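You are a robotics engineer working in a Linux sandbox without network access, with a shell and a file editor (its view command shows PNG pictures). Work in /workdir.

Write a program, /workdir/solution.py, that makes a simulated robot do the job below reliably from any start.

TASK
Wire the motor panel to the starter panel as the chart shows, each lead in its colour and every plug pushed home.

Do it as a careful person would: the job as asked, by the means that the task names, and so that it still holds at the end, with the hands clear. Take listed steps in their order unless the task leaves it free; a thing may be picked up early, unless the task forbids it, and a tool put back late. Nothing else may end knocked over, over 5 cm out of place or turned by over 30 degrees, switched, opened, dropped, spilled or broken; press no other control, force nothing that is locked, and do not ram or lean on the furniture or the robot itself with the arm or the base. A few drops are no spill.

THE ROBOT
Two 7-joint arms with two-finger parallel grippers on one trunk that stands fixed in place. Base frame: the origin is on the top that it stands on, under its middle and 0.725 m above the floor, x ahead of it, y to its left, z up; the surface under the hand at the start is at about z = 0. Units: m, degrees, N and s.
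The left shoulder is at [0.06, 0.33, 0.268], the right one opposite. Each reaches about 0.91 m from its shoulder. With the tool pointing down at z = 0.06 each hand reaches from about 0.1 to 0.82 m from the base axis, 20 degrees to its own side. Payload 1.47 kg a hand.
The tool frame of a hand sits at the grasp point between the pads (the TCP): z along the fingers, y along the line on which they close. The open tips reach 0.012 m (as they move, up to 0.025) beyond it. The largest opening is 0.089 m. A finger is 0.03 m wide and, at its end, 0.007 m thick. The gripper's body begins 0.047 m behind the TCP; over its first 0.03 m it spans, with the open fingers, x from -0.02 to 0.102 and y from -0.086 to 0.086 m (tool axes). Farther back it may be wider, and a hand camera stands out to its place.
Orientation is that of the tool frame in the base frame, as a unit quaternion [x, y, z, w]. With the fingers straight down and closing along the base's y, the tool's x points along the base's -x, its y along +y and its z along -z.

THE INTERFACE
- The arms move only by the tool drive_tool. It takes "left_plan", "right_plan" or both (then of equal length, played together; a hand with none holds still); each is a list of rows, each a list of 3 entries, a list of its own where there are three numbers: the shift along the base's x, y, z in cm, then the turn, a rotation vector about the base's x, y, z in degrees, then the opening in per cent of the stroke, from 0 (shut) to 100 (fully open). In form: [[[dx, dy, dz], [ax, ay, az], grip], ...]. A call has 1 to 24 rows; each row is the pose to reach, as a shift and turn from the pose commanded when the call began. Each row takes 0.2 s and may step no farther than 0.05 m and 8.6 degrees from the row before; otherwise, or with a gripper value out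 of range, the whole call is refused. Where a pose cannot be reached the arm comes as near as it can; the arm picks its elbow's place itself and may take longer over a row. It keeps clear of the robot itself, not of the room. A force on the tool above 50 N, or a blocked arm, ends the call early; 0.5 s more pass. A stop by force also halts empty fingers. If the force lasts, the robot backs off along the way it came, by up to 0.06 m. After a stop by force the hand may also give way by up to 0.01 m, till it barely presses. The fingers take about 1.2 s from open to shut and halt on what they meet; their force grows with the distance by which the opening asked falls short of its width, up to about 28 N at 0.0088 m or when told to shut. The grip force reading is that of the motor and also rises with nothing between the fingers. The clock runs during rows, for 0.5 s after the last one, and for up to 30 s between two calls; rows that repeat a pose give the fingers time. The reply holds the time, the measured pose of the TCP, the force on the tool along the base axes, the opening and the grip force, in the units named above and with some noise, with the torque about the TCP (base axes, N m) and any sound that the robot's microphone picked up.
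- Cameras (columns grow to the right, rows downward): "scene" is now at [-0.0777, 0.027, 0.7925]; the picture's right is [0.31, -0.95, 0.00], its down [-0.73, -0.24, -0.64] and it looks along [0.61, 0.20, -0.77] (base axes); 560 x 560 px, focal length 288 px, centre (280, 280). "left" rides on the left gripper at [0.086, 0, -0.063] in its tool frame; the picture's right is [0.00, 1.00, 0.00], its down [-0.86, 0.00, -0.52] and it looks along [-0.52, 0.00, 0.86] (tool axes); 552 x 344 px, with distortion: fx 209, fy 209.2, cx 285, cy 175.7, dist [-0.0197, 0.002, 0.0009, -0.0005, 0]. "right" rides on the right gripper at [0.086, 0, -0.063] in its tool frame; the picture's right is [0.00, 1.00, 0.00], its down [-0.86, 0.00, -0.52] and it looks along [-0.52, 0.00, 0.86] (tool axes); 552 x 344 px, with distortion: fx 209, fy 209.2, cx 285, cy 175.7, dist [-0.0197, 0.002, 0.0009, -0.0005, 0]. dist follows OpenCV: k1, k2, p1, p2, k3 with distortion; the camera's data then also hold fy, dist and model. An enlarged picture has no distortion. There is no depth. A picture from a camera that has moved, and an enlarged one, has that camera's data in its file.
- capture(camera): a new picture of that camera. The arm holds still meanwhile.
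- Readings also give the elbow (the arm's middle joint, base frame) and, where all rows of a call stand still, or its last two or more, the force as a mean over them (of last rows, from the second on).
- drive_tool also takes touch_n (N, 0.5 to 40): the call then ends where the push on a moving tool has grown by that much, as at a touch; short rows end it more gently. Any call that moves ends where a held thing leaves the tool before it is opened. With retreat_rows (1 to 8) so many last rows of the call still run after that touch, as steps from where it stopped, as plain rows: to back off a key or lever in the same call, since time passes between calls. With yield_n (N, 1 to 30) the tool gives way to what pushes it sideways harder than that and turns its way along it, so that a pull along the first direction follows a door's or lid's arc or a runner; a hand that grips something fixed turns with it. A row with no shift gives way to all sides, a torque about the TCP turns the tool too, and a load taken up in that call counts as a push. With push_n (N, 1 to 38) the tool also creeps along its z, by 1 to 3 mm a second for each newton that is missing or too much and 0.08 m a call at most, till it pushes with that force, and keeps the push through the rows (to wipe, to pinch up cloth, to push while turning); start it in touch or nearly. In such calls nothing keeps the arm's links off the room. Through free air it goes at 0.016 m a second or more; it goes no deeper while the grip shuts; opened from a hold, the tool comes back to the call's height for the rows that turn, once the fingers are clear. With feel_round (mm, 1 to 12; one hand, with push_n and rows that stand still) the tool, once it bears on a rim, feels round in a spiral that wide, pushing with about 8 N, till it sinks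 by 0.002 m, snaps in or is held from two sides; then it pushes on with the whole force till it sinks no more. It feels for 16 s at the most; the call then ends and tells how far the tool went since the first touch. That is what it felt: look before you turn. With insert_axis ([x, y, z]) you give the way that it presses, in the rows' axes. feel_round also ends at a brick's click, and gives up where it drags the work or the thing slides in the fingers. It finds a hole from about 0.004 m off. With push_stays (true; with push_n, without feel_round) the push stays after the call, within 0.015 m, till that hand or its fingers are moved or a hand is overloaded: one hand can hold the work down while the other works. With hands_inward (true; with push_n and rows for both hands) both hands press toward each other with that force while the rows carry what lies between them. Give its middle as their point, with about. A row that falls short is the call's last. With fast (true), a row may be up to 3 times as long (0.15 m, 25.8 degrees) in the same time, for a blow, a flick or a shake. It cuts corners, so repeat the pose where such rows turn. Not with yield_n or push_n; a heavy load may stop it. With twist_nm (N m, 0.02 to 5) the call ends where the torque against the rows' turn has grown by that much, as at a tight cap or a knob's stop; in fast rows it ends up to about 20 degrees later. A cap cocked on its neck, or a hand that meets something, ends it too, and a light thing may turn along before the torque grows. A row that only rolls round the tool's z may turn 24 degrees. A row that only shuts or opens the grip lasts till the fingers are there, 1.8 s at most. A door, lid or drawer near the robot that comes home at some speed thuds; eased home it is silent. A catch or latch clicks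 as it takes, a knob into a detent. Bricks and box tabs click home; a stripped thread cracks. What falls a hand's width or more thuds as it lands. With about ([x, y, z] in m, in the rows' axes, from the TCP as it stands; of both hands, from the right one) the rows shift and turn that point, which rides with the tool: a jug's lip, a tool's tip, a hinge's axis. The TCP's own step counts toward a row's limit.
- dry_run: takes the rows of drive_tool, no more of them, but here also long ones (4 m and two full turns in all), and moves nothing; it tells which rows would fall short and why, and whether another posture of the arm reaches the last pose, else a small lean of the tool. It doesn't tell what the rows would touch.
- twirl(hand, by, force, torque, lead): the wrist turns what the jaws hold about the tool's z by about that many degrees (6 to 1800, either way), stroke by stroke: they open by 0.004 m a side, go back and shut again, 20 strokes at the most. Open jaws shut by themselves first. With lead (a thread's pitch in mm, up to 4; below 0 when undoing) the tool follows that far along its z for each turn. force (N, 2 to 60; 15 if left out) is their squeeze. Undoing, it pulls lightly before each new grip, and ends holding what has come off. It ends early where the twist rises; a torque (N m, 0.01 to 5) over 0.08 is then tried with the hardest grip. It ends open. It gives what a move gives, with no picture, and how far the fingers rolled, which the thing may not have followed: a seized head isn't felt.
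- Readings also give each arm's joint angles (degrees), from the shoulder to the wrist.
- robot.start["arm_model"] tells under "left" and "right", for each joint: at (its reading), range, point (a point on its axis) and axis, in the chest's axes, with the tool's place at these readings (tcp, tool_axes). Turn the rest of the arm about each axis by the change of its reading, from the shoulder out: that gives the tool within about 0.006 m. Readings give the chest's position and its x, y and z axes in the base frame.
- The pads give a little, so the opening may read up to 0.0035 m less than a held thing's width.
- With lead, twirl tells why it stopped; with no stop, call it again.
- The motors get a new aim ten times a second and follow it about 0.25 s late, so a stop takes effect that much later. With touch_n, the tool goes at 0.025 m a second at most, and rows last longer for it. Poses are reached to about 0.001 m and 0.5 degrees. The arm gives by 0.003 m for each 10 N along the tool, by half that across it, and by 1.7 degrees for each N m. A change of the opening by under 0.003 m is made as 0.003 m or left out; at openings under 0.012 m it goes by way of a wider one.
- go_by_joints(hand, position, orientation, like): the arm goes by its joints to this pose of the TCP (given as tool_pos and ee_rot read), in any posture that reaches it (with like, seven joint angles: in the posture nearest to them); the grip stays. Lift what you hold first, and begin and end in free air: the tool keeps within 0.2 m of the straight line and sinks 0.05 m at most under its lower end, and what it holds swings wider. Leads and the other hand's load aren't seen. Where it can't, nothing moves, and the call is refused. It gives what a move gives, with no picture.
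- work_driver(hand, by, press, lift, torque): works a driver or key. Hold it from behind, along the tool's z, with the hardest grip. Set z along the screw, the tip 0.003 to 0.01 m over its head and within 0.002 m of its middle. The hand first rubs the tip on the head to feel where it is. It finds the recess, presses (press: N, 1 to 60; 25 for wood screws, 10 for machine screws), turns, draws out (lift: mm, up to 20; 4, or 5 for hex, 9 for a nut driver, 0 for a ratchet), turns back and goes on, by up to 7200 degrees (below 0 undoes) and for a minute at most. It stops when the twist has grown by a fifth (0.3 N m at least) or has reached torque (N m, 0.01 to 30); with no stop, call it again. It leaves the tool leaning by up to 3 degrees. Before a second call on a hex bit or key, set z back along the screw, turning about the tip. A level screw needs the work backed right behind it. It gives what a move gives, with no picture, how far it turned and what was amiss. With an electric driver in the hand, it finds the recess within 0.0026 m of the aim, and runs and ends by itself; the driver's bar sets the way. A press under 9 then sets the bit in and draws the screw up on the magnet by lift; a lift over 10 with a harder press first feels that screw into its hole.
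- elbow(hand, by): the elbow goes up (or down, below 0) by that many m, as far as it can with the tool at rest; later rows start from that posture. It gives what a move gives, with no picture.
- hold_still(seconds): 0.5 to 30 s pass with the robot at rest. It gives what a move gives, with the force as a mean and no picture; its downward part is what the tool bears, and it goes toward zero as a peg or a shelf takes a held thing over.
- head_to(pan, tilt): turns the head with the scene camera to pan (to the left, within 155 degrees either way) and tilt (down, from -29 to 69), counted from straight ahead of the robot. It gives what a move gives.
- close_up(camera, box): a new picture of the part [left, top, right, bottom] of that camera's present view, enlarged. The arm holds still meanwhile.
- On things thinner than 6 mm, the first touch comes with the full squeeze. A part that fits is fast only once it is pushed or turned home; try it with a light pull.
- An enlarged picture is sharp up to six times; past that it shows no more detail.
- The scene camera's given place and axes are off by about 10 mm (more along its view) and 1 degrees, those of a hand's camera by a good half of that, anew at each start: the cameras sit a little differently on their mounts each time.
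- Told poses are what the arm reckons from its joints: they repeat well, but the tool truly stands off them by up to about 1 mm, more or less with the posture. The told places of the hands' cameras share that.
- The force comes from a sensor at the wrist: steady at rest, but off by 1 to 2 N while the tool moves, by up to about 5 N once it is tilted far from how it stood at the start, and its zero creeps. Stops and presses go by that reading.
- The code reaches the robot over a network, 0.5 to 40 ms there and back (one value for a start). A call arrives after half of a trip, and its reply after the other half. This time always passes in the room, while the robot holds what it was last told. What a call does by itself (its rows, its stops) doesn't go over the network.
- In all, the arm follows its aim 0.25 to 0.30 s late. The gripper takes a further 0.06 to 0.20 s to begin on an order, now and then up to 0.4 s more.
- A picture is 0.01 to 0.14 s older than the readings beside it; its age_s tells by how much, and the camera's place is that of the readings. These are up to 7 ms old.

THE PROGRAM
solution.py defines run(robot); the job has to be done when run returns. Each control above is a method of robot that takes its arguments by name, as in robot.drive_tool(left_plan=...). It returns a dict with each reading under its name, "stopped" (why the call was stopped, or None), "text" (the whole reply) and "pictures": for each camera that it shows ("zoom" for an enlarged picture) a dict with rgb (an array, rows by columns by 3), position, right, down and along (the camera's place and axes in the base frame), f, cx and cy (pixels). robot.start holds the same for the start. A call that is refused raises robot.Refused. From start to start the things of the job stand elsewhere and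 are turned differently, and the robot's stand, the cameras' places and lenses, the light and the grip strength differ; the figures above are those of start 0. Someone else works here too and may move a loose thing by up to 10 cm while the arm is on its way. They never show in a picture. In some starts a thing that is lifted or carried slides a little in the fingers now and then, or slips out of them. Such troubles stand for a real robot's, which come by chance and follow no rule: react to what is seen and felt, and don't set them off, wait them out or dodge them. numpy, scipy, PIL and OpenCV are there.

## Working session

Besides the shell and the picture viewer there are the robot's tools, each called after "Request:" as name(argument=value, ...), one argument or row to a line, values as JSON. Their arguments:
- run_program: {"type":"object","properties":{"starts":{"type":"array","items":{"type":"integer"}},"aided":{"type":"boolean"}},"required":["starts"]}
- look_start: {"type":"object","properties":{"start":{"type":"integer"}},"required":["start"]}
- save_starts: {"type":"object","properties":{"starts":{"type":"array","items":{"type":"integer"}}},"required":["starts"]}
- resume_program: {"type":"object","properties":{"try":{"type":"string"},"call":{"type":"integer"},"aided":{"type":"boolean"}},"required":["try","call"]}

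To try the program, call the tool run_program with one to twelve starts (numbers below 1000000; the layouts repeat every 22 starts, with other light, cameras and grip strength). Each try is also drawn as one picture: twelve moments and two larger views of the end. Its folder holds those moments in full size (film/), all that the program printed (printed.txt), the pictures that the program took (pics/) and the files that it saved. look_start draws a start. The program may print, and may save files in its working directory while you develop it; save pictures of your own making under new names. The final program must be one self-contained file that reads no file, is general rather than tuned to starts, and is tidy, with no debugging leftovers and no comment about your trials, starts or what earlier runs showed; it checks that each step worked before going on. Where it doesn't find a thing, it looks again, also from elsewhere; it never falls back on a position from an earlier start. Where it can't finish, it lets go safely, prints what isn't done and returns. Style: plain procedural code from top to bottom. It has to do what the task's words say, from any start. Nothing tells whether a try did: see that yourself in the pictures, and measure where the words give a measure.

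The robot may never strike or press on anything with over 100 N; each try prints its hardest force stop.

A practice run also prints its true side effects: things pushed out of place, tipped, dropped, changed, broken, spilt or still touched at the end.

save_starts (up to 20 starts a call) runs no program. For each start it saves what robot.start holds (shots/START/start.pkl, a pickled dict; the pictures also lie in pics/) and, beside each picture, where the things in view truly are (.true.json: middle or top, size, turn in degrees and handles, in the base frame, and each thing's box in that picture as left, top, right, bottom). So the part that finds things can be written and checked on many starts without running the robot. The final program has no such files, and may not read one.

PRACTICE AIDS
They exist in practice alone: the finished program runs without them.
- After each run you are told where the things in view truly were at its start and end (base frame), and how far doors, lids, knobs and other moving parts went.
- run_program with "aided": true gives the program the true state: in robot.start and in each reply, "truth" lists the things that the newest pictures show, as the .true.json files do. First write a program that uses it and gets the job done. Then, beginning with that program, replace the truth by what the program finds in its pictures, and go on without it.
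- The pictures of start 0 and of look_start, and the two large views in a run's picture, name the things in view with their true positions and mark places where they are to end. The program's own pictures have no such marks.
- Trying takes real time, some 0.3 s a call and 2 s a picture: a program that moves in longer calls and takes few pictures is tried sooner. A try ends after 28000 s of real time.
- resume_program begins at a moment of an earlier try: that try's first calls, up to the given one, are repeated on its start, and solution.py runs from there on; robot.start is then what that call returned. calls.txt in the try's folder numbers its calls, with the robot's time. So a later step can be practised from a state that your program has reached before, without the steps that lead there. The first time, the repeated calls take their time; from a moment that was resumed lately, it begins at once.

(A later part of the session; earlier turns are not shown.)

Request:
run_program(
  starts=[220,221,222,223,224,226,227,232,234,236,237,241],
)

```text
start 220: the program ran to its end; ended at 1161 s after 566 calls; force stops 0; side effects: none; picture: runs/040_start220/film.png
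truly, at the start (base frame, m): brown test lead middle [0.486, 0.273, 0.003]; brown plug middle [0.526, 0.157, 0.006], turned -175.0 degrees; brown plug middle [0.47, 0.151, 0.006], turned -175.0 degrees; black test lead middle [0.838, 0.237, 0.003]; black plug middle [0.857, 0.116, 0.006], turned -180.0 degrees; black plug middle [0.801, 0.119, 0.006], turned 173.0 degrees; grey test lead middle [0.359, 0.376, 0.001]; grey plug middle [0.385, 0.256, 0.006], turned 179.0 degrees; grey plug middle [0.329, 0.257, 0.006], turned 179.0 degrees; red test lead middle [0.743, 0.262, 0.003]; red plug middle [0.728, 0.14, 0.006], turned 161.0 degrees; red plug middle [0.676, 0.16, 0.006], turned 158.0 degrees; yellow test lead middle [0.211, 0.291, 0.003]; yellow plug middle [0.247, 0.173, 0.006], turned -176.0 degrees; yellow plug middle [0.191, 0.169, 0.006], turned -176.0 degrees; blue test lead middle [0.571, 0.306, 0.003]
truly, at the end (base frame, m): brown test lead middle [0.603, 0.179, 0.022]; brown plug middle [0.734, 0.088, 0.05], turned -180.0 degrees; brown plug middle [0.47, 0.088, 0.05], turned 180.0 degrees; black test lead middle [0.568, 0.182, 0.027]; black plug middle [0.7, 0.088, 0.05], turned -180.0 degrees; black plug middle [0.436, 0.088, 0.05], turned 180.0 degrees; grey test lead middle [0.535, 0.181, 0.024]; grey plug middle [0.666, 0.088, 0.05], turned -180.0 degrees; grey plug middle [0.402, 0.088, 0.05], turned 179.0 degrees; red test lead middle [0.483, 0.171, 0.03]; red plug middle [0.632, 0.088, 0.05], turned -180.0 degrees; red plug middle [0.334, 0.088, 0.05], turned 180.0 degrees; yellow test lead middle [0.45, 0.17, 0.027]; yellow plug middle [0.598, 0.088, 0.05], turned -179.0 degrees; yellow plug middle [0.3, 0.088, 0.05], turned 179.0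 degrees; blue test lead middle [0.465, 0.195, 0.025]
brown: home in the starter panel
brown: home in the motor panel
yellow: home in the starter panel
yellow: home in the motor panel
grey: home in the starter panel
grey: home in the motor panel
green: dragged clear
green: home in the starter panel
green: home in the motor panel
red: dragged clear
red: home in the starter panel
red: home in the motor panel
blue: dragged clear
blue: home in the starter panel
blue: home in the motor panel
black: dragged clear
black: home in the starter panel
black: laid out anew
black: laid out anew
black: home in the motor panel
All seven leads are wired.

start 221: the program ran to its end; ended at 1062 s after 508 calls; force stops 0; side effects: none; picture: runs/040_start221/film.png
truly, at the start (base frame, m): brown test lead middle [0.55, 0.332, 0.003]; brown plug middle [0.593, 0.217, 0.006], turned -173.0 degrees; brown plug middle [0.537, 0.21, 0.006], turned -173.0 degrees; black test lead middle [0.835, 0.263, 0.003]; black plug middle [0.854, 0.142, 0.006], turned 176.0 degrees; black plug middle [0.798, 0.146, 0.006], turned 176.0 degrees; grey test lead middle [0.296, 0.318, 0.004]; grey plug middle [0.327, 0.198, 0.006], turned -177.0 degrees; grey plug middle [0.275, 0.197, 0.006], turned 179.0 degrees; red test lead middle [0.716, 0.284, 0.003]; red plug middle [0.728, 0.162, 0.006], turned 172.0 degrees; red plug middle [0.672, 0.17, 0.006], turned 172.0 degrees; yellow test lead middle [0.231, 0.37, 0.001]; yellow plug middle [0.226, 0.252, 0.006], turned 162.0 degrees; yellow plug middle [0.173, 0.258, 0.006], turned 165.0 degrees; blue test lead middle [0.565, 0.238, 0.004]
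truly, at the end (base frame, m): brown test lead middle [0.604, 0.178, 0.028]; brown plug middle [0.47, 0.088, 0.05], turned 170.0 degrees; brown plug middle [0.734, 0.088, 0.05], turned 0.0 degrees; black test lead middle [0.569, 0.182, 0.027]; black plug middle [0.7, 0.088, 0.05], turned -180.0 degrees; black plug middle [0.436, 0.088, 0.05], turned -180.0 degrees; grey test lead middle [0.534, 0.181, 0.023]; grey plug middle [0.666, 0.088, 0.05], turned -180.0 degrees; grey plug middle [0.402, 0.088, 0.05], turned 180.0 degrees; red test lead middle [0.484, 0.17, 0.027]; red plug middle [0.632, 0.088, 0.05], turned -180.0 degrees; red plug middle [0.334, 0.088, 0.05], turned 179.0 degrees; yellow test lead middle [0.45, 0.171, 0.03]; yellow plug middle [0.598, 0.088, 0.05], turned -180.0 degrees; yellow plug middle [0.3, 0.088, 0.05], turned 180.0 degrees; blue test lead middle [0.462, 0.194, 0.023]
green: home in the starter panel
green: home in the motor panel
red: home in the starter panel
red: home in the motor panel
grey: dragged clear
grey: home in the starter panel
grey: home in the motor panel
yellow: home in the starter panel
yellow: home in the motor panel
blue: dragged clear
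blue: home in the starter panel
blue: home in the motor panel
brown: dragged clear
brown: plug did not go in
brown: home in the starter panel
brown: home in the motor panel
black: dragged clear
black: home in the starter panel
black: home in the motor panel
All seven leads are wired.

start 222: the program ran to its end; ended at 908 s after 445 calls; force stops 0; side effects: none; picture: runs/040_start222/film.png
truly, at the start (base frame, m): brown test lead middle [0.482, 0.258, 0.003]; brown plug middle [0.529, 0.144, 0.006], turned -170.0 degrees; brown plug middle [0.474, 0.135, 0.006], turned -170.0 degrees; black test lead middle [0.882, 0.235, 0.003]; black plug middle [0.873, 0.112, 0.006], turned 163.0 degrees; black plug middle [0.82, 0.128, 0.006], turned 163.0 degrees; grey test lead middle [0.296, 0.255, 0.003]; grey plug middle [0.325, 0.136, 0.006], turned -180.0 degrees; grey plug middle [0.269, 0.135, 0.006], turned -180.0 degrees; red test lead middle [0.719, 0.256, 0.003]; red plug middle [0.727, 0.133, 0.006], turned 171.0 degrees; red plug middle [0.672, 0.142, 0.006], turned 171.0 degrees; yellow test lead middle [0.191, 0.16, 0.003]; yellow plug middle [0.195, 0.037, 0.006], turned 169.0 degrees; yellow plug middle [0.14, 0.048, 0.006], turned 169.0 degrees; blue test lead middle [0.586, 0.303, 0.003]
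truly, at the end (base frame, m): brown test lead middle [0.602, 0.181, 0.024]; brown plug middle [0.734, 0.088, 0.05], turned -180.0 degrees; brown plug middle [0.47, 0.088, 0.05], turned 180.0 degrees; black test lead middle [0.568, 0.182, 0.028]; black plug middle [0.7, 0.088, 0.05], turned -180.0 degrees; black plug middle [0.436, 0.088, 0.05], turned 180.0 degrees; grey test lead middle [0.534, 0.183, 0.029]; grey plug middle [0.402, 0.088, 0.05], turned 180.0 degrees; red test lead middle [0.484, 0.17, 0.028]; red plug middle [0.632, 0.088, 0.05], turned -180.0 degrees; red plug middle [0.334, 0.088, 0.05], turned 180.0 degrees; yellow test lead middle [0.449, 0.166, 0.031]; yellow plug middle [0.3, 0.088, 0.05], turned 0.0 degrees; yellow plug middle [0.598, 0.088, 0.05], turned -180.0 degrees; blue test lead middle [0.466, 0.195, 0.024]; blue plug middle [0.564, 0.088, 0.05], turned -180.0 degrees
green: home in the starter panel
green: home in the motor panel
red: home in the starter panel
red: home in the motor panel
yellow: home in the starter panel
yellow: home in the motor panel
blue: home in the starter panel
blue: home in the motor panel
brown: dragged clear
brown: home in the starter panel
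brown: home in the motor panel
grey: dragged clear
grey: home in the starter panel
grey: home in the motor panel
black: dragged clear
black: home in the starter panel
black: home in the motor panel
All seven leads are wired.

start 223: the program ran to its end; ended at 891 s after 439 calls; force stops 0; side effects: none; picture: runs/040_start223/film.png
truly, at the start (base frame, m): brown test lead middle [0.56, 0.245, 0.003]; brown plug middle [0.529, 0.126, 0.006], turned 152.0 degrees; brown plug middle [0.479, 0.151, 0.006], turned 153.0 degrees; black test lead middle [0.754, 0.193, 0.003]; black plug middle [0.84, 0.105, 0.006], turned -148.0 degrees; black plug middle [0.793, 0.075, 0.006], turned -148.0 degrees; grey test lead middle [0.277, 0.272, 0.003]; grey plug middle [0.337, 0.164, 0.006], turned -161.0 degrees; grey plug middle [0.283, 0.149, 0.006], turned -170.0 degrees; red test lead middle [0.648, 0.259, 0.005]; red plug middle [0.724, 0.16, 0.006], turned -156.0 degrees; red plug middle [0.673, 0.14, 0.006], turned -154.0 degrees; yellow test lead middle [0.2, 0.199, 0.003]; yellow plug middle [0.182, 0.076, 0.006], turned 159.0 degrees; yellow plug middle [0.131, 0.099, 0.006], turned 158.0 degrees; blue test lead middle [0.604, 0.281, 0.005]
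truly, at the end (base frame, m): brown test lead middle [0.601, 0.181, 0.024]; brown plug middle [0.734, 0.088, 0.05], turned -180.0 degrees; brown plug middle [0.47, 0.088, 0.05], turned 180.0 degrees; black test lead middle [0.569, 0.182, 0.027]; black plug middle [0.7, 0.088, 0.05], turned -180.0 degrees; black plug middle [0.436, 0.088, 0.05], turned 180.0 degrees; grey test lead middle [0.535, 0.183, 0.029]; grey plug middle [0.666, 0.088, 0.05], turned -180.0 degrees; grey plug middle [0.402, 0.088, 0.05], turned 180.0 degrees; red test lead middle [0.484, 0.171, 0.029]; red plug middle [0.632, 0.088, 0.05], turned -179.0 degrees; red plug middle [0.334, 0.088, 0.05], turned 179.0 degrees; yellow test lead middle [0.449, 0.165, 0.028]; yellow plug middle [0.3, 0.088, 0.05], turned 56.0 degrees; yellow plug middle [0.598, 0.088, 0.05], turned -180.0 degrees; blue test lead middle [0.465, 0.195, 0.025]
green: home in the starter panel
green: home in the motor panel
yellow: home in the starter panel
yellow: home in the motor panel
red: home in the starter panel
red: home in the motor panel
blue: home in the starter panel
blue: home in the motor panel
brown: dragged clear
brown: home in the starter panel
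brown: home in the motor panel
black: dragged clear
black: home in the starter panel
black: home in the motor panel
grey: dragged clear
grey: home in the starter panel
grey: home in the motor panel
All seven leads are wired.

start 224: the program ran to its end; ended at 1340 s after 643 calls; force stops 0; side effects: none; picture: runs/040_start224/film.png
truly, at the start (base frame, m): brown test lead middle [0.498, 0.303, 0.003]; brown plug middle [0.524, 0.182, 0.006], turned 179.0 degrees; brown plug middle [0.468, 0.183, 0.006], turned 179.0 degrees; black test lead middle [0.795, 0.237, 0.003]; black plug middle [0.853, 0.128, 0.006], turned -165.0 degrees; black plug middle [0.799, 0.114, 0.006], turned -165.0 degrees; grey test lead middle [0.28, 0.334, 0.003]; grey plug middle [0.338, 0.225, 0.006], turned -168.0 degrees; grey plug middle [0.284, 0.212, 0.007], turned -168.0 degrees; red test lead middle [0.691, 0.301, 0.003]; red plug middle [0.714, 0.18, 0.006], turned 177.0 degrees; red plug middle [0.658, 0.183, 0.006], turned 177.0 degrees; yellow test lead middle [0.252, 0.306, 0.004]; yellow plug middle [0.24, 0.184, 0.006], turned 162.0 degrees; yellow plug middle [0.187, 0.202, 0.006], turned 161.0 degrees; blue test lead middle [0.593, 0.253, 0.003]
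truly, at the end (base frame, m): brown test lead middle [0.598, 0.176, 0.024]; brown plug middle [0.47, 0.088, 0.05], turned 0.0 degrees; brown plug middle [0.734, 0.088, 0.05], turned -180.0 degrees; black test lead middle [0.57, 0.182, 0.027]; black plug middle [0.7, 0.088, 0.05], turned -180.0 degrees; black plug middle [0.436, 0.088, 0.05], turned 180.0 degrees; grey test lead middle [0.532, 0.178, 0.032]; grey plug middle [0.402, 0.088, 0.05], turned 161.0 degrees; grey plug middle [0.666, 0.088, 0.05], turned -180.0 degrees; red test lead middle [0.484, 0.17, 0.028]; red plug middle [0.632, 0.088, 0.05], turned -180.0 degrees; red plug middle [0.334, 0.088, 0.05], turned 180.0 degrees; yellow test lead middle [0.451, 0.172, 0.038]; yellow plug middle [0.598, 0.088, 0.05], turned -73.0 degrees; yellow plug middle [0.3, 0.088, 0.05], turned 180.0 degrees; blue test lead middle [0.466, 0.195, 0.024]
green: home in the starter panel
green: home in the motor panel
red: home in the starter panel
red: home in the motor panel
brown: dragged clear
brown: home in the starter panel
brown: laid out anew
brown: home in the motor panel
blue: dragged clear
blue: home in the starter panel
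blue: home in the motor panel
black: dragged clear
black: home in the starter panel
black: laid out anew
black: home in the motor panel
grey: home in the starter panel
grey: home in the motor panel
yellow: dragged clear
yellow: plug not gripped
yellow: plug not gripped
yellow: plug not gripped
yellow: home in the starter panel
yellow: laid out anew
yellow: home in the motor panel
All seven leads are wired.

start 226: the program ran to its end; ended at 1094 s after 526 calls; force stops 0; side effects: none; picture: runs/040_start226/film.png
truly, at the start (base frame, m): brown test lead middle [0.503, 0.298, 0.003]; brown plug middle [0.514, 0.175, 0.006], turned 175.0 degrees; brown plug middle [0.465, 0.182, 0.006], turned 170.0 degrees; black test lead middle [0.734, 0.312, 0.005]; black plug middle [0.815, 0.224, 0.006], turned -148.0 degrees; black plug middle [0.78, 0.197, 0.006], turned -153.0 degrees; grey test lead middle [0.259, 0.347, 0.003]; grey plug middle [0.311, 0.225, 0.006], turned -165.0 degrees; grey plug middle [0.255, 0.235, 0.006], turned -161.0 degrees; red test lead middle [0.702, 0.298, 0.004]; red plug middle [0.723, 0.165, 0.006], turned -180.0 degrees; red plug middle [0.661, 0.194, 0.006], turned -179.0 degrees; yellow test lead middle [0.209, 0.271, 0.003]; yellow plug middle [0.206, 0.151, 0.006], turned 163.0 degrees; yellow plug middle [0.15, 0.16, 0.006], turned 161.0 degrees; blue test lead middle [0.59, 0.279, 0.003]
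truly, at the end (base frame, m): brown test lead middle [0.595, 0.174, 0.03]; brown plug middle [0.47, 0.088, 0.05], turned 0.0 degrees; brown plug middle [0.734, 0.088, 0.05], turned -180.0 degrees; black test lead middle [0.567, 0.182, 0.035]; black plug middle [0.436, 0.088, 0.05], turned 0.0 degrees; black plug middle [0.7, 0.088, 0.05], turned 0.0 degrees; grey test lead middle [0.539, 0.182, 0.027]; grey plug middle [0.666, 0.088, 0.05], turned -180.0 degrees; grey plug middle [0.402, 0.088, 0.05], turned 179.0 degrees; red test lead middle [0.482, 0.173, 0.034]; red plug middle [0.632, 0.088, 0.05], turned -180.0 degrees; red plug middle [0.334, 0.089, 0.05], turned 180.0 degrees; yellow test lead middle [0.449, 0.167, 0.039]; yellow plug middle [0.3, 0.088, 0.05], turned 6.0 degrees; yellow plug middle [0.598, 0.088, 0.05], turned -180.0 degrees; blue test lead middle [0.467, 0.193, 0.022]
green: home in the starter panel
green: home in the motor panel
blue: home in the starter panel
blue: home in the motor panel
brown: dragged clear
brown: home in the starter panel
brown: home in the motor panel
grey: home in the starter panel
grey: home in the motor panel
yellow: dragged clear
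yellow: home in the starter panel
yellow: home in the motor panel
red: dragged clear
red: home in the starter panel
red: laid out anew
red: home in the motor panel
black: cord not gripped
black: dragged clear
black: plug not gripped
black: home in the starter panel
black: home in the motor panel
All seven leads are wired.

start 227: the program ran to its end; ended at 1119 s after 548 calls; force stops 0; side effects: none; picture: runs/040_start227/film.png
truly, at the start (base frame, m): brown test lead middle [0.494, 0.273, 0.003]; brown plug middle [0.516, 0.151, 0.006], turned 177.0 degrees; brown plug middle [0.46, 0.154, 0.006], turned 177.0 degrees; black test lead middle [0.836, 0.216, 0.003]; black plug middle [0.867, 0.097, 0.006], turned -178.0 degrees; black plug middle [0.811, 0.095, 0.006], turned -178.0 degrees; grey test lead middle [0.288, 0.281, 0.005]; grey plug middle [0.336, 0.166, 0.006], turned -171.0 degrees; grey plug middle [0.284, 0.16, 0.006], turned -168.0 degrees; red test lead middle [0.695, 0.267, 0.003]; red plug middle [0.726, 0.148, 0.006], turned -178.0 degrees; red plug middle [0.67, 0.147, 0.006], turned -178.0 degrees; yellow test lead middle [0.212, 0.223, 0.004]; yellow plug middle [0.19, 0.103, 0.006], turned 159.0 degrees; yellow plug middle [0.14, 0.124, 0.006], turned 157.0 degrees; blue test lead middle [0.591, 0.297, 0.003]
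truly, at the end (base frame, m): brown test lead middle [0.602, 0.18, 0.023]; brown plug middle [0.734, 0.088, 0.05], turned -180.0 degrees; brown plug middle [0.47, 0.088, 0.05], turned 180.0 degrees; black test lead middle [0.568, 0.182, 0.027]; black plug middle [0.7, 0.088, 0.05], turned -180.0 degrees; black plug middle [0.436, 0.088, 0.05], turned 180.0 degrees; grey test lead middle [0.534, 0.182, 0.026]; grey plug middle [0.666, 0.088, 0.05], turned -180.0 degrees; grey plug middle [0.402, 0.088, 0.05], turned 180.0 degrees; red test lead middle [0.484, 0.17, 0.028]; red plug middle [0.632, 0.088, 0.05], turned -180.0 degrees; red plug middle [0.334, 0.088, 0.05], turned 180.0 degrees; yellow test lead middle [0.449, 0.173, 0.037]; yellow plug middle [0.3, 0.089, 0.05], turned 0.0 degrees; yellow plug middle [0.598, 0.088, 0.05], turned -58.0 degrees; blue test lead middle [0.466, 0.195, 0.024]
green: home in the starter panel
green: home in the motor panel
red: home in the starter panel
red: home in the motor panel
brown: dragged clear
brown: home in the starter panel
brown: home in the motor panel
blue: dragged clear
blue: home in the starter panel
blue: home in the motor panel
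grey: dragged clear
grey: home in the starter panel
grey: home in the motor panel
yellow: dragged clear
yellow: plug not gripped
yellow: plug not gripped
yellow: home in the starter panel
yellow: home in the motor panel
black: dragged clear
black: home in the starter panel
black: laid out anew
black: home in the motor panel
All seven leads are wired.

start 232: the program ran to its end; ended at 1576 s after 730 calls; force stops 0; side effects: none; picture: runs/040_start232/film.png
truly, at the start (base frame, m): brown test lead middle [0.533, 0.325, 0.003]; brown plug middle [0.531, 0.202, 0.006], turned 166.0 degrees; brown plug middle [0.476, 0.216, 0.006], turned 166.0 degrees; black test lead middle [0.863, 0.21, 0.003]; black plug middle [0.878, 0.088, 0.006], turned 174.0 degrees; black plug middle [0.823, 0.094, 0.006], turned 174.0 degrees; grey test lead middle [0.274, 0.258, 0.003]; grey plug middle [0.33, 0.148, 0.006], turned -166.0 degrees; grey plug middle [0.275, 0.135, 0.006], turned -166.0 degrees; red test lead middle [0.696, 0.299, 0.003]; red plug middle [0.737, 0.183, 0.006], turned -174.0 degrees; red plug middle [0.681, 0.177, 0.006], turned -174.0 degrees; yellow test lead middle [0.247, 0.357, 0.003]; yellow plug middle [0.23, 0.237, 0.007], turned 157.0 degrees; yellow plug middle [0.175, 0.255, 0.006], turned 159.0 degrees; blue test lead middle [0.567, 0.248, 0.003]
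truly, at the end (base frame, m): brown test lead middle [0.598, 0.177, 0.022]; brown plug middle [0.47, 0.088, 0.05], turned 0.0 degrees; brown plug middle [0.734, 0.088, 0.05], turned -180.0 degrees; black test lead middle [0.568, 0.182, 0.028]; black plug middle [0.7, 0.088, 0.05], turned -180.0 degrees; black plug middle [0.436, 0.088, 0.05], turned 180.0 degrees; grey test lead middle [0.531, 0.18, 0.04]; grey plug middle [0.402, 0.088, 0.05], turned 171.0 degrees; grey plug middle [0.666, 0.088, 0.05], turned -180.0 degrees; red test lead middle [0.484, 0.169, 0.026]; red plug middle [0.632, 0.088, 0.05], turned -180.0 degrees; red plug middle [0.334, 0.089, 0.05], turned 180.0 degrees; yellow test lead middle [0.448, 0.167, 0.035]; yellow plug middle [0.3, 0.088, 0.05], turned -128.0 degrees; yellow plug middle [0.598, 0.088, 0.05], turned -180.0 degrees; blue test lead middle [0.466, 0.186, 0.024]
green: home in the starter panel
green: laid out anew
green: home in the motor panel
red: home in the starter panel
red: home in the motor panel
brown: dragged clear
brown: home in the starter panel
brown: home in the motor panel
blue: dragged clear
blue: home in the starter panel
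blue: laid out anew
blue: home in the motor panel
black: dragged clear
black: home in the starter panel
black: laid out anew
black: laid out anew
black: home in the motor panel
yellow: dragged clear
yellow: home in the starter panel
yellow: laid out anew
yellow: home in the motor panel
grey: dragged clear
grey: home in the starter panel
grey: laid out anew
grey: laid out anew
grey: home in the motor panel
All seven leads are wired.

start 234: the program ran to its end; ended at 1079 s after 523 calls; force stops 0; side effects: none; picture: runs/040_start234/film.png
truly, at the start (base frame, m): brown test lead middle [0.489, 0.268, 0.003]; brown plug middle [0.523, 0.15, 0.006], turned -177.0 degrees; brown plug middle [0.467, 0.147, 0.006], turned -177.0 degrees; black test lead middle [0.779, 0.289, 0.003]; black plug middle [0.812, 0.171, 0.006], turned -177.0 degrees; black plug middle [0.756, 0.168, 0.006], turned -177.0 degrees; grey test lead middle [0.305, 0.251, 0.003]; grey plug middle [0.323, 0.128, 0.006], turned 175.0 degrees; grey plug middle [0.267, 0.135, 0.006], turned 175.0 degrees; red test lead middle [0.676, 0.284, 0.003]; red plug middle [0.714, 0.166, 0.006], turned -176.0 degrees; red plug middle [0.658, 0.162, 0.006], turned -176.0 degrees; yellow test lead middle [0.189, 0.301, 0.003]; yellow plug middle [0.213, 0.181, 0.006], turned 178.0 degrees; yellow plug middle [0.157, 0.183, 0.006], turned 178.0 degrees; blue test lead middle [0.59, 0.301, 0.003]
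truly, at the end (base frame, m): brown test lead middle [0.602, 0.179, 0.022]; brown plug middle [0.734, 0.088, 0.05], turned -180.0 degrees; brown plug middle [0.47, 0.088, 0.05], turned 180.0 degrees; black test lead middle [0.568, 0.182, 0.028]; black plug middle [0.7, 0.088, 0.05], turned -180.0 degrees; black plug middle [0.436, 0.088, 0.05], turned 180.0 degrees; grey test lead middle [0.535, 0.181, 0.024]; grey plug middle [0.666, 0.088, 0.05], turned -180.0 degrees; grey plug middle [0.402, 0.088, 0.05], turned 180.0 degrees; red test lead middle [0.484, 0.172, 0.031]; red plug middle [0.632, 0.088, 0.05], turned -180.0 degrees; red plug middle [0.334, 0.089, 0.05], turned 180.0 degrees; yellow test lead middle [0.448, 0.169, 0.039]; yellow plug middle [0.3, 0.088, 0.05], turned 99.0 degrees; yellow plug middle [0.598, 0.088, 0.05], turned -180.0 degrees; blue test lead middle [0.469, 0.178, 0.032]
brown: home in the starter panel
brown: home in the motor panel
grey: home in the starter panel
grey: home in the motor panel
green: home in the starter panel
green: home in the motor panel
red: dragged clear
red: home in the starter panel
red: home in the motor panel
blue: dragged clear
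blue: home in the starter panel
blue: home in the motor panel
black: dragged clear
black: home in the starter panel
black: home in the motor panel
yellow: dragged clear
yellow: home in the starter panel
yellow: laid out anew
yellow: laid out anew
yellow: home in the motor panel
All seven leads are wired.

start 236: the program ran to its end; ended at 1392 s after 688 calls; force stops 0; side effects: none; picture: runs/040_start236/film.png
truly, at the start (base frame, m): brown test lead middle [0.495, 0.312, 0.003]; brown plug middle [0.519, 0.191, 0.006], turned 178.0 degrees; brown plug middle [0.463, 0.193, 0.006], turned 178.0 degrees; black test lead middle [0.859, 0.235, 0.003]; black plug middle [0.839, 0.114, 0.006], turned 158.0 degrees; black plug middle [0.787, 0.135, 0.006], turned 158.0 degrees; grey test lead middle [0.354, 0.326, 0.004]; grey plug middle [0.305, 0.227, 0.006], turned 136.0 degrees; grey plug middle [0.27, 0.227, 0.006], turned 148.0 degrees; red test lead middle [0.703, 0.277, 0.003]; red plug middle [0.717, 0.155, 0.006], turned 173.0 degrees; red plug middle [0.661, 0.162, 0.006], turned 173.0 degrees; yellow test lead middle [0.172, 0.159, 0.003]; yellow plug middle [0.175, 0.036, 0.006], turned 168.0 degrees; yellow plug middle [0.12, 0.047, 0.006], turned 168.0 degrees; blue test lead middle [0.595, 0.301, 0.003]
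truly, at the end (base frame, m): brown test lead middle [0.602, 0.179, 0.022]; brown plug middle [0.734, 0.088, 0.05], turned -180.0 degrees; brown plug middle [0.47, 0.088, 0.05], turned 180.0 degrees; black test lead middle [0.569, 0.182, 0.027]; black plug middle [0.7, 0.088, 0.05], turned 180.0 degrees; black plug middle [0.436, 0.088, 0.05], turned 179.0 degrees; grey test lead middle [0.532, 0.182, 0.025]; grey plug middle [0.666, 0.088, 0.05], turned -180.0 degrees; grey plug middle [0.402, 0.088, 0.05], turned 180.0 degrees; red test lead middle [0.483, 0.173, 0.033]; red plug middle [0.632, 0.088, 0.05], turned -180.0 degrees; red plug middle [0.334, 0.088, 0.05], turned 180.0 degrees; yellow test lead middle [0.448, 0.163, 0.03]; yellow plug middle [0.3, 0.088, 0.05], turned 0.0 degrees; yellow plug middle [0.598, 0.088, 0.05], turned -180.0 degrees; blue test lead middle [0.46, 0.193, 0.029]
brown: home in the starter panel
brown: home in the motor panel
yellow: home in the starter panel
yellow: home in the motor panel
grey: home in the starter panel
grey: home in the motor panel
green: dragged clear
green: home in the starter panel
green: laid out anew
green: home in the motor panel
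red: dragged clear
red: home in the starter panel
red: home in the motor panel
blue: dragged clear
blue: home in the starter panel
blue: laid out anew
blue: laid out anew
blue: home in the motor panel
black: dragged clear
black: home in the starter panel
black: laid out anew
black: home in the motor panel
All seven leads are wired.

start 237: the program ran to its end; ended at 1195 s after 558 calls; force stops 0; side effects: none; picture: runs/040_start237/film.png
truly, at the start (base frame, m): brown test lead middle [0.485, 0.328, 0.003]; brown plug middle [0.527, 0.207, 0.006], turned -166.0 degrees; brown plug middle [0.479, 0.213, 0.006], turned -167.0 degrees; black test lead middle [0.841, 0.221, 0.003]; black plug middle [0.871, 0.102, 0.006], turned -179.0 degrees; black plug middle [0.815, 0.101, 0.006], turned -179.0 degrees; grey test lead middle [0.319, 0.287, 0.003]; grey plug middle [0.34, 0.165, 0.006], turned 176.0 degrees; grey plug middle [0.284, 0.169, 0.006], turned 176.0 degrees; red test lead middle [0.743, 0.251, 0.003]; red plug middle [0.778, 0.134, 0.006], turned -177.0 degrees; red plug middle [0.722, 0.13, 0.006], turned -177.0 degrees; yellow test lead middle [0.125, 0.133, 0.003]; yellow plug middle [0.183, 0.025, 0.006], turned -165.0 degrees; yellow plug middle [0.129, 0.01, 0.006], turned -165.0 degrees; blue test lead middle [0.623, 0.28, 0.003]
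truly, at the end (base frame, m): brown test lead middle [0.603, 0.179, 0.022]; brown plug middle [0.47, 0.088, 0.05], turned 180.0 degrees; black test lead middle [0.568, 0.182, 0.03]; black plug middle [0.7, 0.088, 0.05], turned -180.0 degrees; black plug middle [0.436, 0.088, 0.05], turned 180.0 degrees; grey test lead middle [0.536, 0.18, 0.027]; grey plug middle [0.402, 0.088, 0.05], turned 180.0 degrees; red test lead middle [0.483, 0.173, 0.035]; red plug middle [0.632, 0.088, 0.05], turned -180.0 degrees; red plug middle [0.334, 0.088, 0.05], turned 180.0 degrees; yellow test lead middle [0.448, 0.165, 0.034]; yellow plug middle [0.3, 0.088, 0.05], turned 44.0 degrees; yellow plug middle [0.598, 0.088, 0.05], turned -180.0 degrees; blue test lead middle [0.465, 0.195, 0.025]; blue plug middle [0.564, 0.088, 0.05], turned -180.0 degrees; blue plug middle [0.368, 0.088, 0.05], turned 180.0 degrees
brown: home in the starter panel
brown: home in the motor panel
grey: home in the starter panel
A plug missed its socket; pressing it straight in the fingers.
grey: home in the motor panel
green: dragged clear
green: home in the starter panel
green: laid out anew
green: home in the motor panel
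yellow: home in the starter panel
yellow: home in the motor panel
blue: dragged clear
blue: home in the starter panel
blue: home in the motor panel
red: dragged clear
red: home in the starter panel
red: home in the motor panel
black: dragged clear
black: home in the starter panel
black: laid out anew
black: home in the motor panel
All seven leads are wired.

start 241: the program ran to its end; ended at 1157 s after 550 calls; force stops 0; side effects: none; picture: runs/040_start241/film.png
truly, at the start (base frame, m): brown test lead middle [0.502, 0.247, 0.003]; brown plug middle [0.531, 0.128, 0.006], turned -180.0 degrees; brown plug middle [0.475, 0.127, 0.006], turned -180.0 degrees; black test lead middle [0.799, 0.294, 0.003]; black plug middle [0.826, 0.174, 0.006], turned 179.0 degrees; black plug middle [0.77, 0.175, 0.006], turned 179.0 degrees; grey test lead middle [0.288, 0.286, 0.003]; grey plug middle [0.325, 0.169, 0.006], turned -176.0 degrees; grey plug middle [0.269, 0.165, 0.006], turned -176.0 degrees; red test lead middle [0.689, 0.251, 0.003]; red plug middle [0.721, 0.132, 0.006], turned -178.0 degrees; red plug middle [0.665, 0.131, 0.006], turned -178.0 degrees; yellow test lead middle [0.21, 0.319, 0.003]; yellow plug middle [0.227, 0.197, 0.006], turned 174.0 degrees; yellow plug middle [0.171, 0.202, 0.006], turned 174.0 degrees; blue test lead middle [0.607, 0.28, 0.003]
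truly, at the end (base frame, m): brown test lead middle [0.603, 0.18, 0.022]; brown plug middle [0.734, 0.088, 0.05], turned -180.0 degrees; brown plug middle [0.47, 0.088, 0.05], turned 180.0 degrees; black test lead middle [0.576, 0.168, 0.042]; black plug middle [0.436, 0.088, 0.05], turned 0.0 degrees; grey test lead middle [0.538, 0.181, 0.025]; grey plug middle [0.402, 0.088, 0.05], turned 180.0 degrees; red test lead middle [0.484, 0.168, 0.026]; red plug middle [0.632, 0.088, 0.05], turned -180.0 degrees; red plug middle [0.334, 0.088, 0.05], turned 180.0 degrees; yellow test lead middle [0.448, 0.169, 0.043]; yellow plug middle [0.3, 0.088, 0.05], turned -146.0 degrees; blue test lead middle [0.466, 0.194, 0.024]; blue plug middle [0.564, 0.088, 0.05], turned -180.0 degrees; blue plug middle [0.368, 0.088, 0.05], turned 180.0 degrees; green test lead middle [0.398, 0.18, 0.024]
green: home in the starter panel
green: home in the motor panel
red: home in the starter panel
red: home in the motor panel
brown: dragged clear
brown: home in the starter panel
brown: home in the motor panel
grey: dragged clear
grey: home in the starter panel
grey: home in the motor panel
blue: dragged clear
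blue: home in the starter panel
blue: home in the motor panel
yellow: dragged clear
yellow: home in the starter panel
yellow: home in the motor panel
black: dragged clear
black: home in the starter panel
A plug missed its socket; pressing it straight in the fingers.
black: laid out anew
black: home in the motor panel
All seven leads are wired.
```

```bash
cd /workdir && cmp solution.py solution_v7.py && cmp solution.py runs/040_start220/solution.py && echo SAME; ls runs/040_start220 runs/040_start220/film; cd tmp; python - <<'EOF'
import cv2, glob, numpy as np
ims=[]
for d in sorted(glob.glob('/workdir/runs/040_start*')):
    im=cv2.imread(d+'/film.png'); h,w=im.shape[:2]
    c=cv2.resize(im[600:,:],(960,300),interpolation=cv2.INTER_AREA); cv2.putText(c,d[-3:],(3,18),0,0.7,(255,0,255),2); ims.append(c)
cv2.imwrite('a.png',np.vstack([np.hstack(ims[i:i+2]) for i in range(0,12,2)]))
EOF
```

```text
SAME
runs/040_start220:
calls.txt
film
film.png
pics
printed.txt
solution.py

runs/040_start220/film:
00_0s.png
01_48s.png
02_96s.png
03_122s.png
04_178s.png
05_267s.png
06_377s.png
07_526s.png
08_725s.png
09_850s.png
10_996s.png
11_1161s.png
```

View /workdir/tmp/a.png

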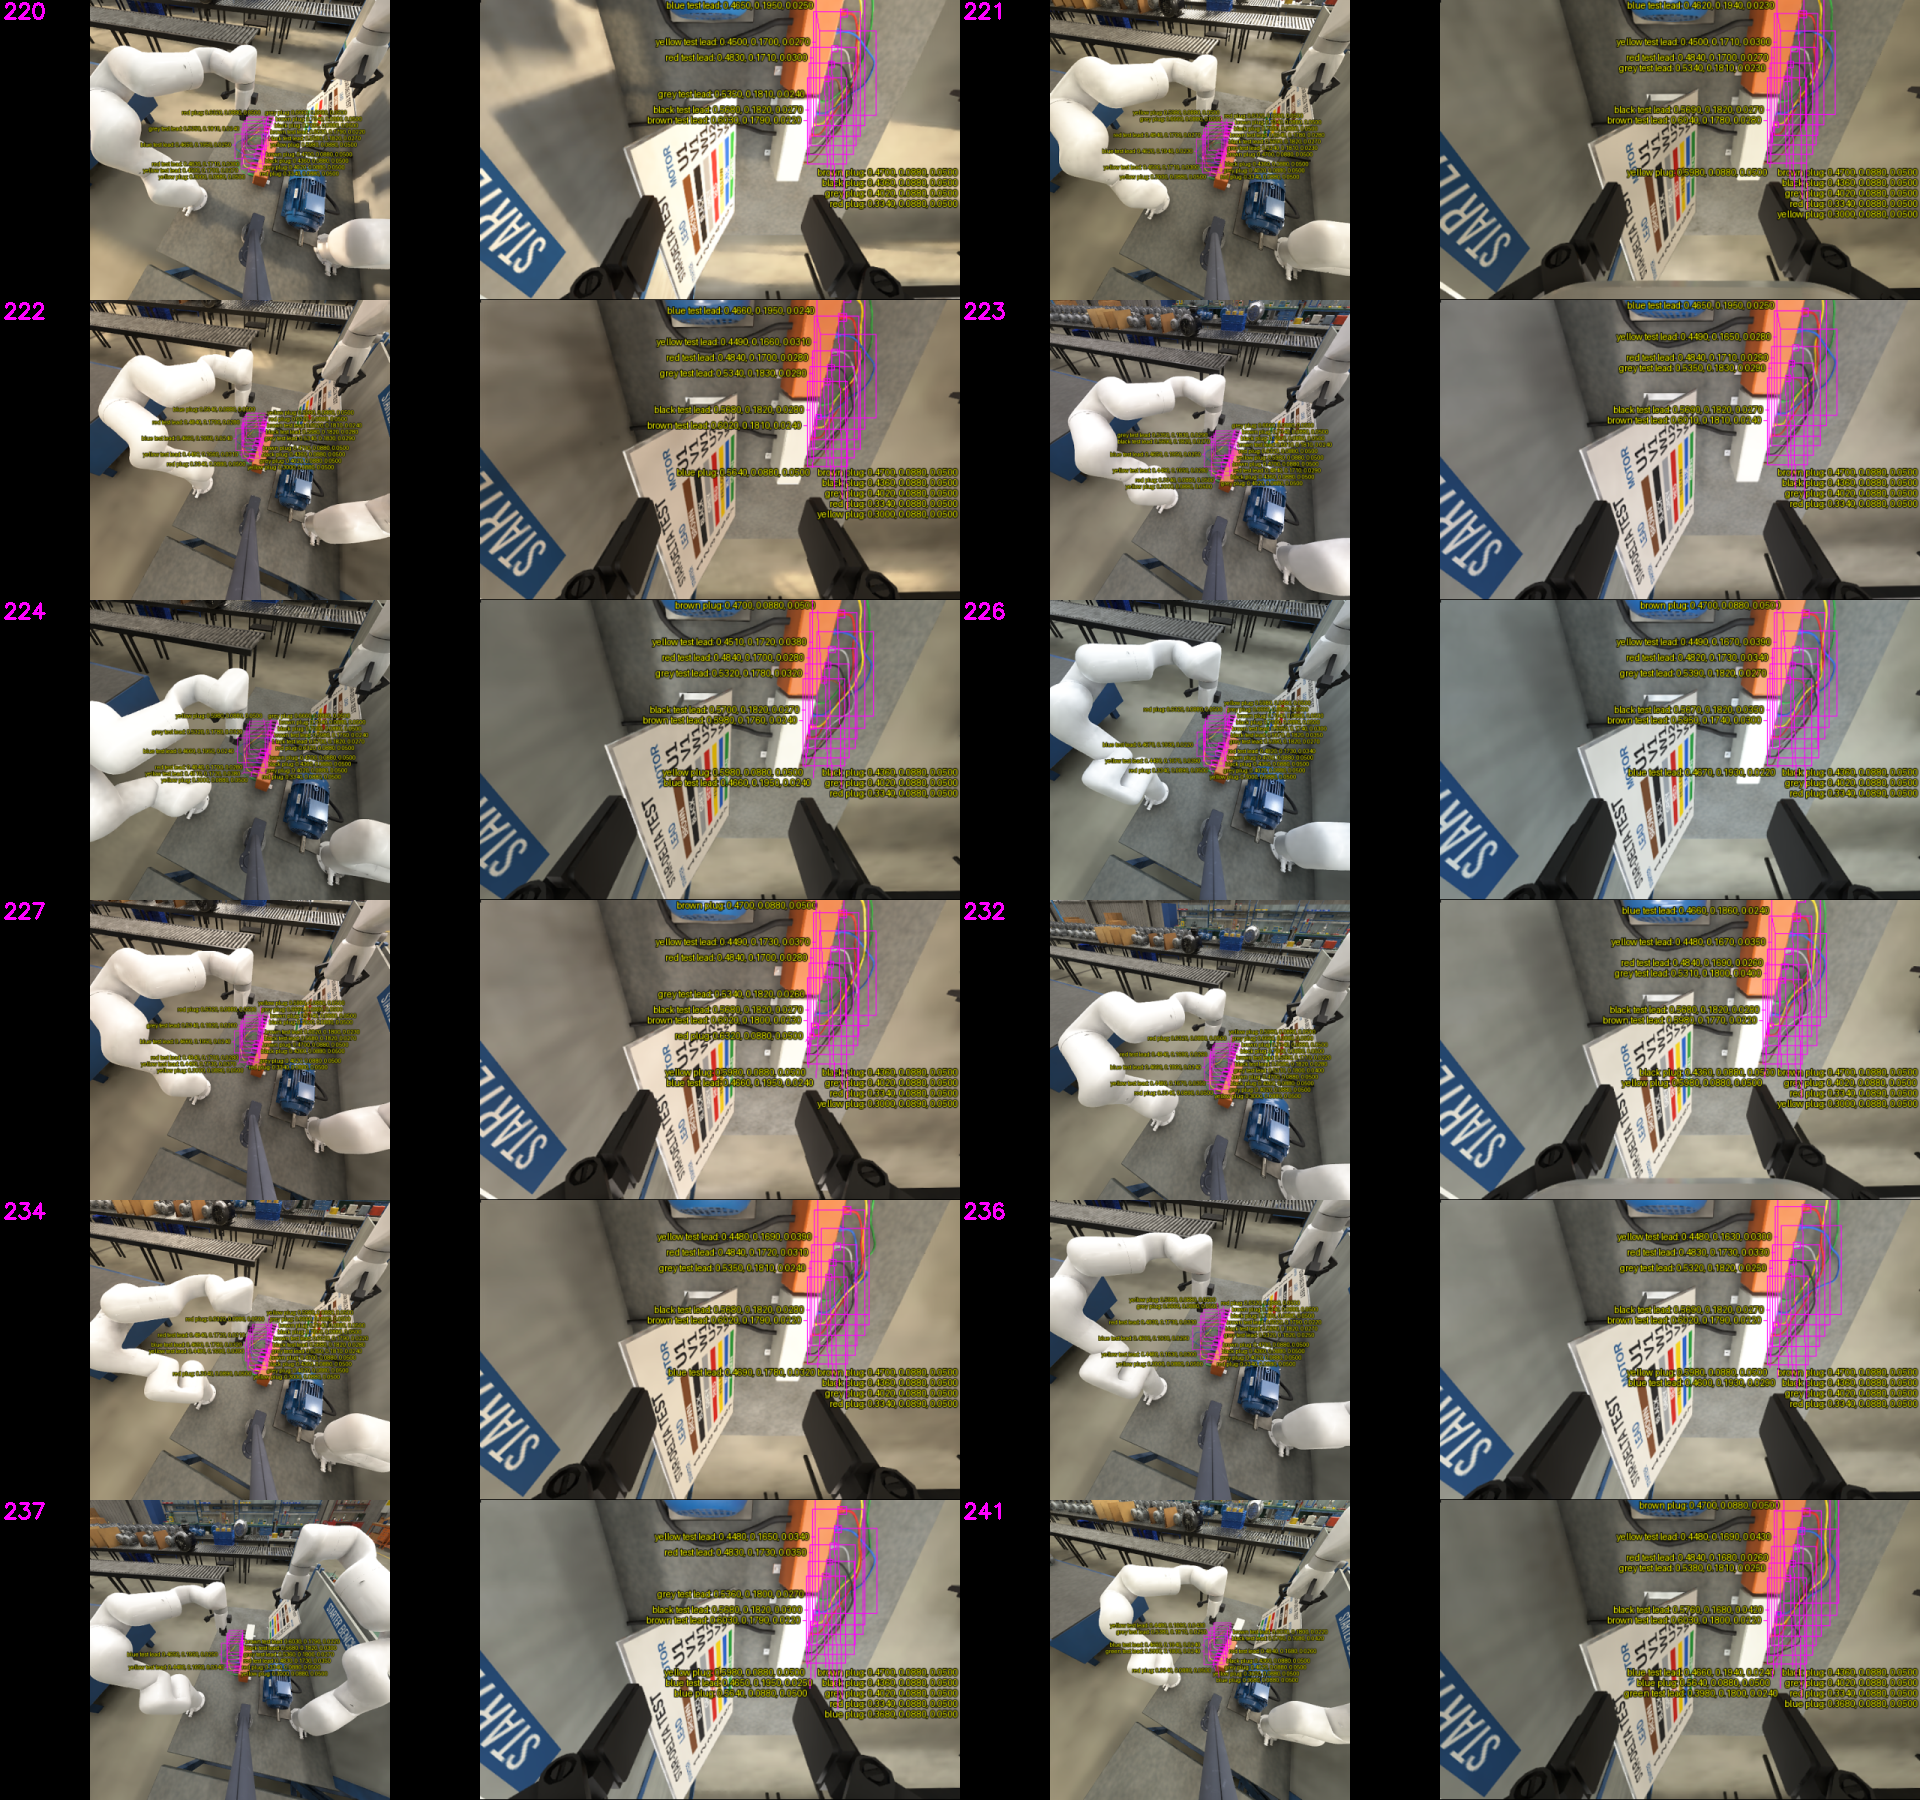

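```bash
cd /workdir && cmp solution.py solution_v7.py && echo same && wc -l solution.py && ls runs | tail -15 && ls runs/040_start220 runs/040_start220/film && cat tmp/vt.py
```

```text
same
1268 solution.py
037_start122
038_start122
039_start122
040_start220
040_start221
040_start222
040_start223
040_start224
040_start226
040_start227
040_start232
040_start234
040_start236
040_start237
040_start241
runs/040_start220:
calls.txt
film
film.png
pics
printed.txt
solution.py

runs/040_start220/film:
00_0s.png
01_48s.png
02_96s.png
03_122s.png
04_178s.png
05_267s.png
06_377s.png
07_526s.png
08_725s.png
09_850s.png
10_996s.png
11_1161s.png
import sys,re,glob,os,cv2,numpy as np
# usage: vt.py run cols scale t1 t2 ...  (pictures nearest to these times, or a-b ranges)
def listing(run):
    d=f'/workdir/runs/{run}'
    ts=[float(l.split()[1]) for l in open(d+'/calls.txt') if 'close_up' in l or 'capture' in l]
    fs=sorted([f for f in glob.glob(d+'/pics/*.png') if not os.path.basename(f).startswith('000')],key=lambda f:int(os.path.basename(f).split('_')[0]))
    if len(ts)!=len(fs): print('count',len(ts),len(fs))
    return list(zip(ts[len(ts)-len(fs):],fs))
if __name__=='__main__':
    cols=int(sys.argv[2]); sc=float(sys.argv[3]); ims=[]
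    for run in sys.argv[1].split(','):
        L=listing(run)
        for a in sys.argv[4:]:
            if '-' in a[1:]: lo,hi=map(float,a.split('-')); sel=[x for x in L if lo<=x[0]<=hi]
            elif a.startswith('#'): sel=[L[int(a[1:])]]
            elif a.startswith('e'): sel=[L[-int(a[1:])]]
            else: sel=[min(L,key=lambda x:abs(x[0]-float(a)))]
            for t,f in sel:
                im=cv2.imread(f); c=np.zeros((348,552,3),np.uint8)
                if im.shape[0]>348: k=min(348/im.shape[0],552/im.shape[1]); im=cv2.resize(im,None,fx=k,fy=k,interpolation=cv2.INTER_AREA)
                im=im[:348,:552]; c[:im.shape[0],:im.shape[1]]=im
                c=cv2.resize(c,None,fx=sc,fy=sc,interpolation=cv2.INTER_CUBIC if sc>1 else cv2.INTER_AREA)
                cv2.putText(c,'%s %.0fs'%(run[9:],t),(3,14),0,0.5,(255,0,255),1); ims.append(c)
    while len(ims)%cols: ims.append(ims[0]*0)
    cv2.imwrite('/workdir/tmp/a.png',np.vstack([np.hstack(ims[i:i+cols]) for i in range(0,len(ims),cols)]))
```

```bash
cd /workdir/tmp && python - <<'E'
import cv2,glob
f=sorted(glob.glob('/workdir/runs/040_start220/film/*.png'))[-1]
im=cv2.imread(f); print(im.shape)
cv2.imwrite('a.png',im)
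E
cat /workdir/runs/040_start220/printed.txt | tail -30
```

```text
(400, 640, 3)
brown: home in the starter panel
brown: home in the motor panel
yellow: home in the starter panel
yellow: home in the motor panel
grey: home in the starter panel
grey: home in the motor panel
green: dragged clear
green: home in the starter panel
green: home in the motor panel
red: dragged clear
red: home in the starter panel
red: home in the motor panel
blue: dragged clear
blue: home in the starter panel
blue: home in the motor panel
black: dragged clear
black: home in the starter panel
black: laid out anew
black: laid out anew
black: home in the motor panel
All seven leads are wired.
```

View /workdir/tmp/a.png

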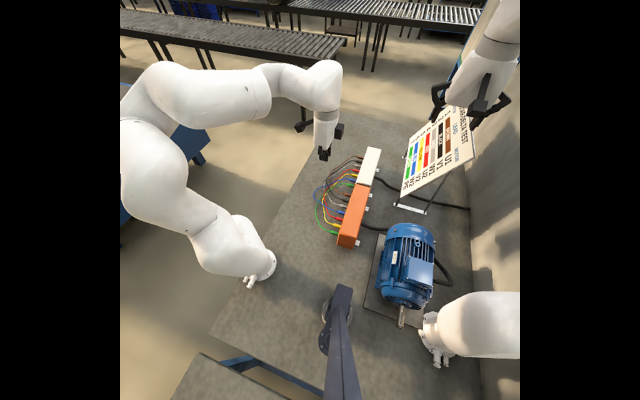

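```bash
cd /workdir/tmp && python - <<'E'
import cv2,glob,numpy as np
ims=[]
for d in sorted(glob.glob('/workdir/runs/040_start*')):
    f=sorted(glob.glob(d+'/film/*.png'))[-1]
    im=cv2.imread(f)[135:265,285:405]
    im=cv2.resize(im,None,fx=3.3,fy=3.3,interpolation=cv2.INTER_CUBIC)
    cv2.putText(im,d[-3:],(3,18),0,0.7,(255,0,255),2)
    ims.append(im)
cv2.imwrite('b.png',np.vstack([np.hstack(ims[i:i+4]) for i in range(0,12,4)]))
E
python vt.py $(cd ../runs; ls -d 040_start* | paste -sd,) 3 1.0 e2
```

```text
(no output)
```

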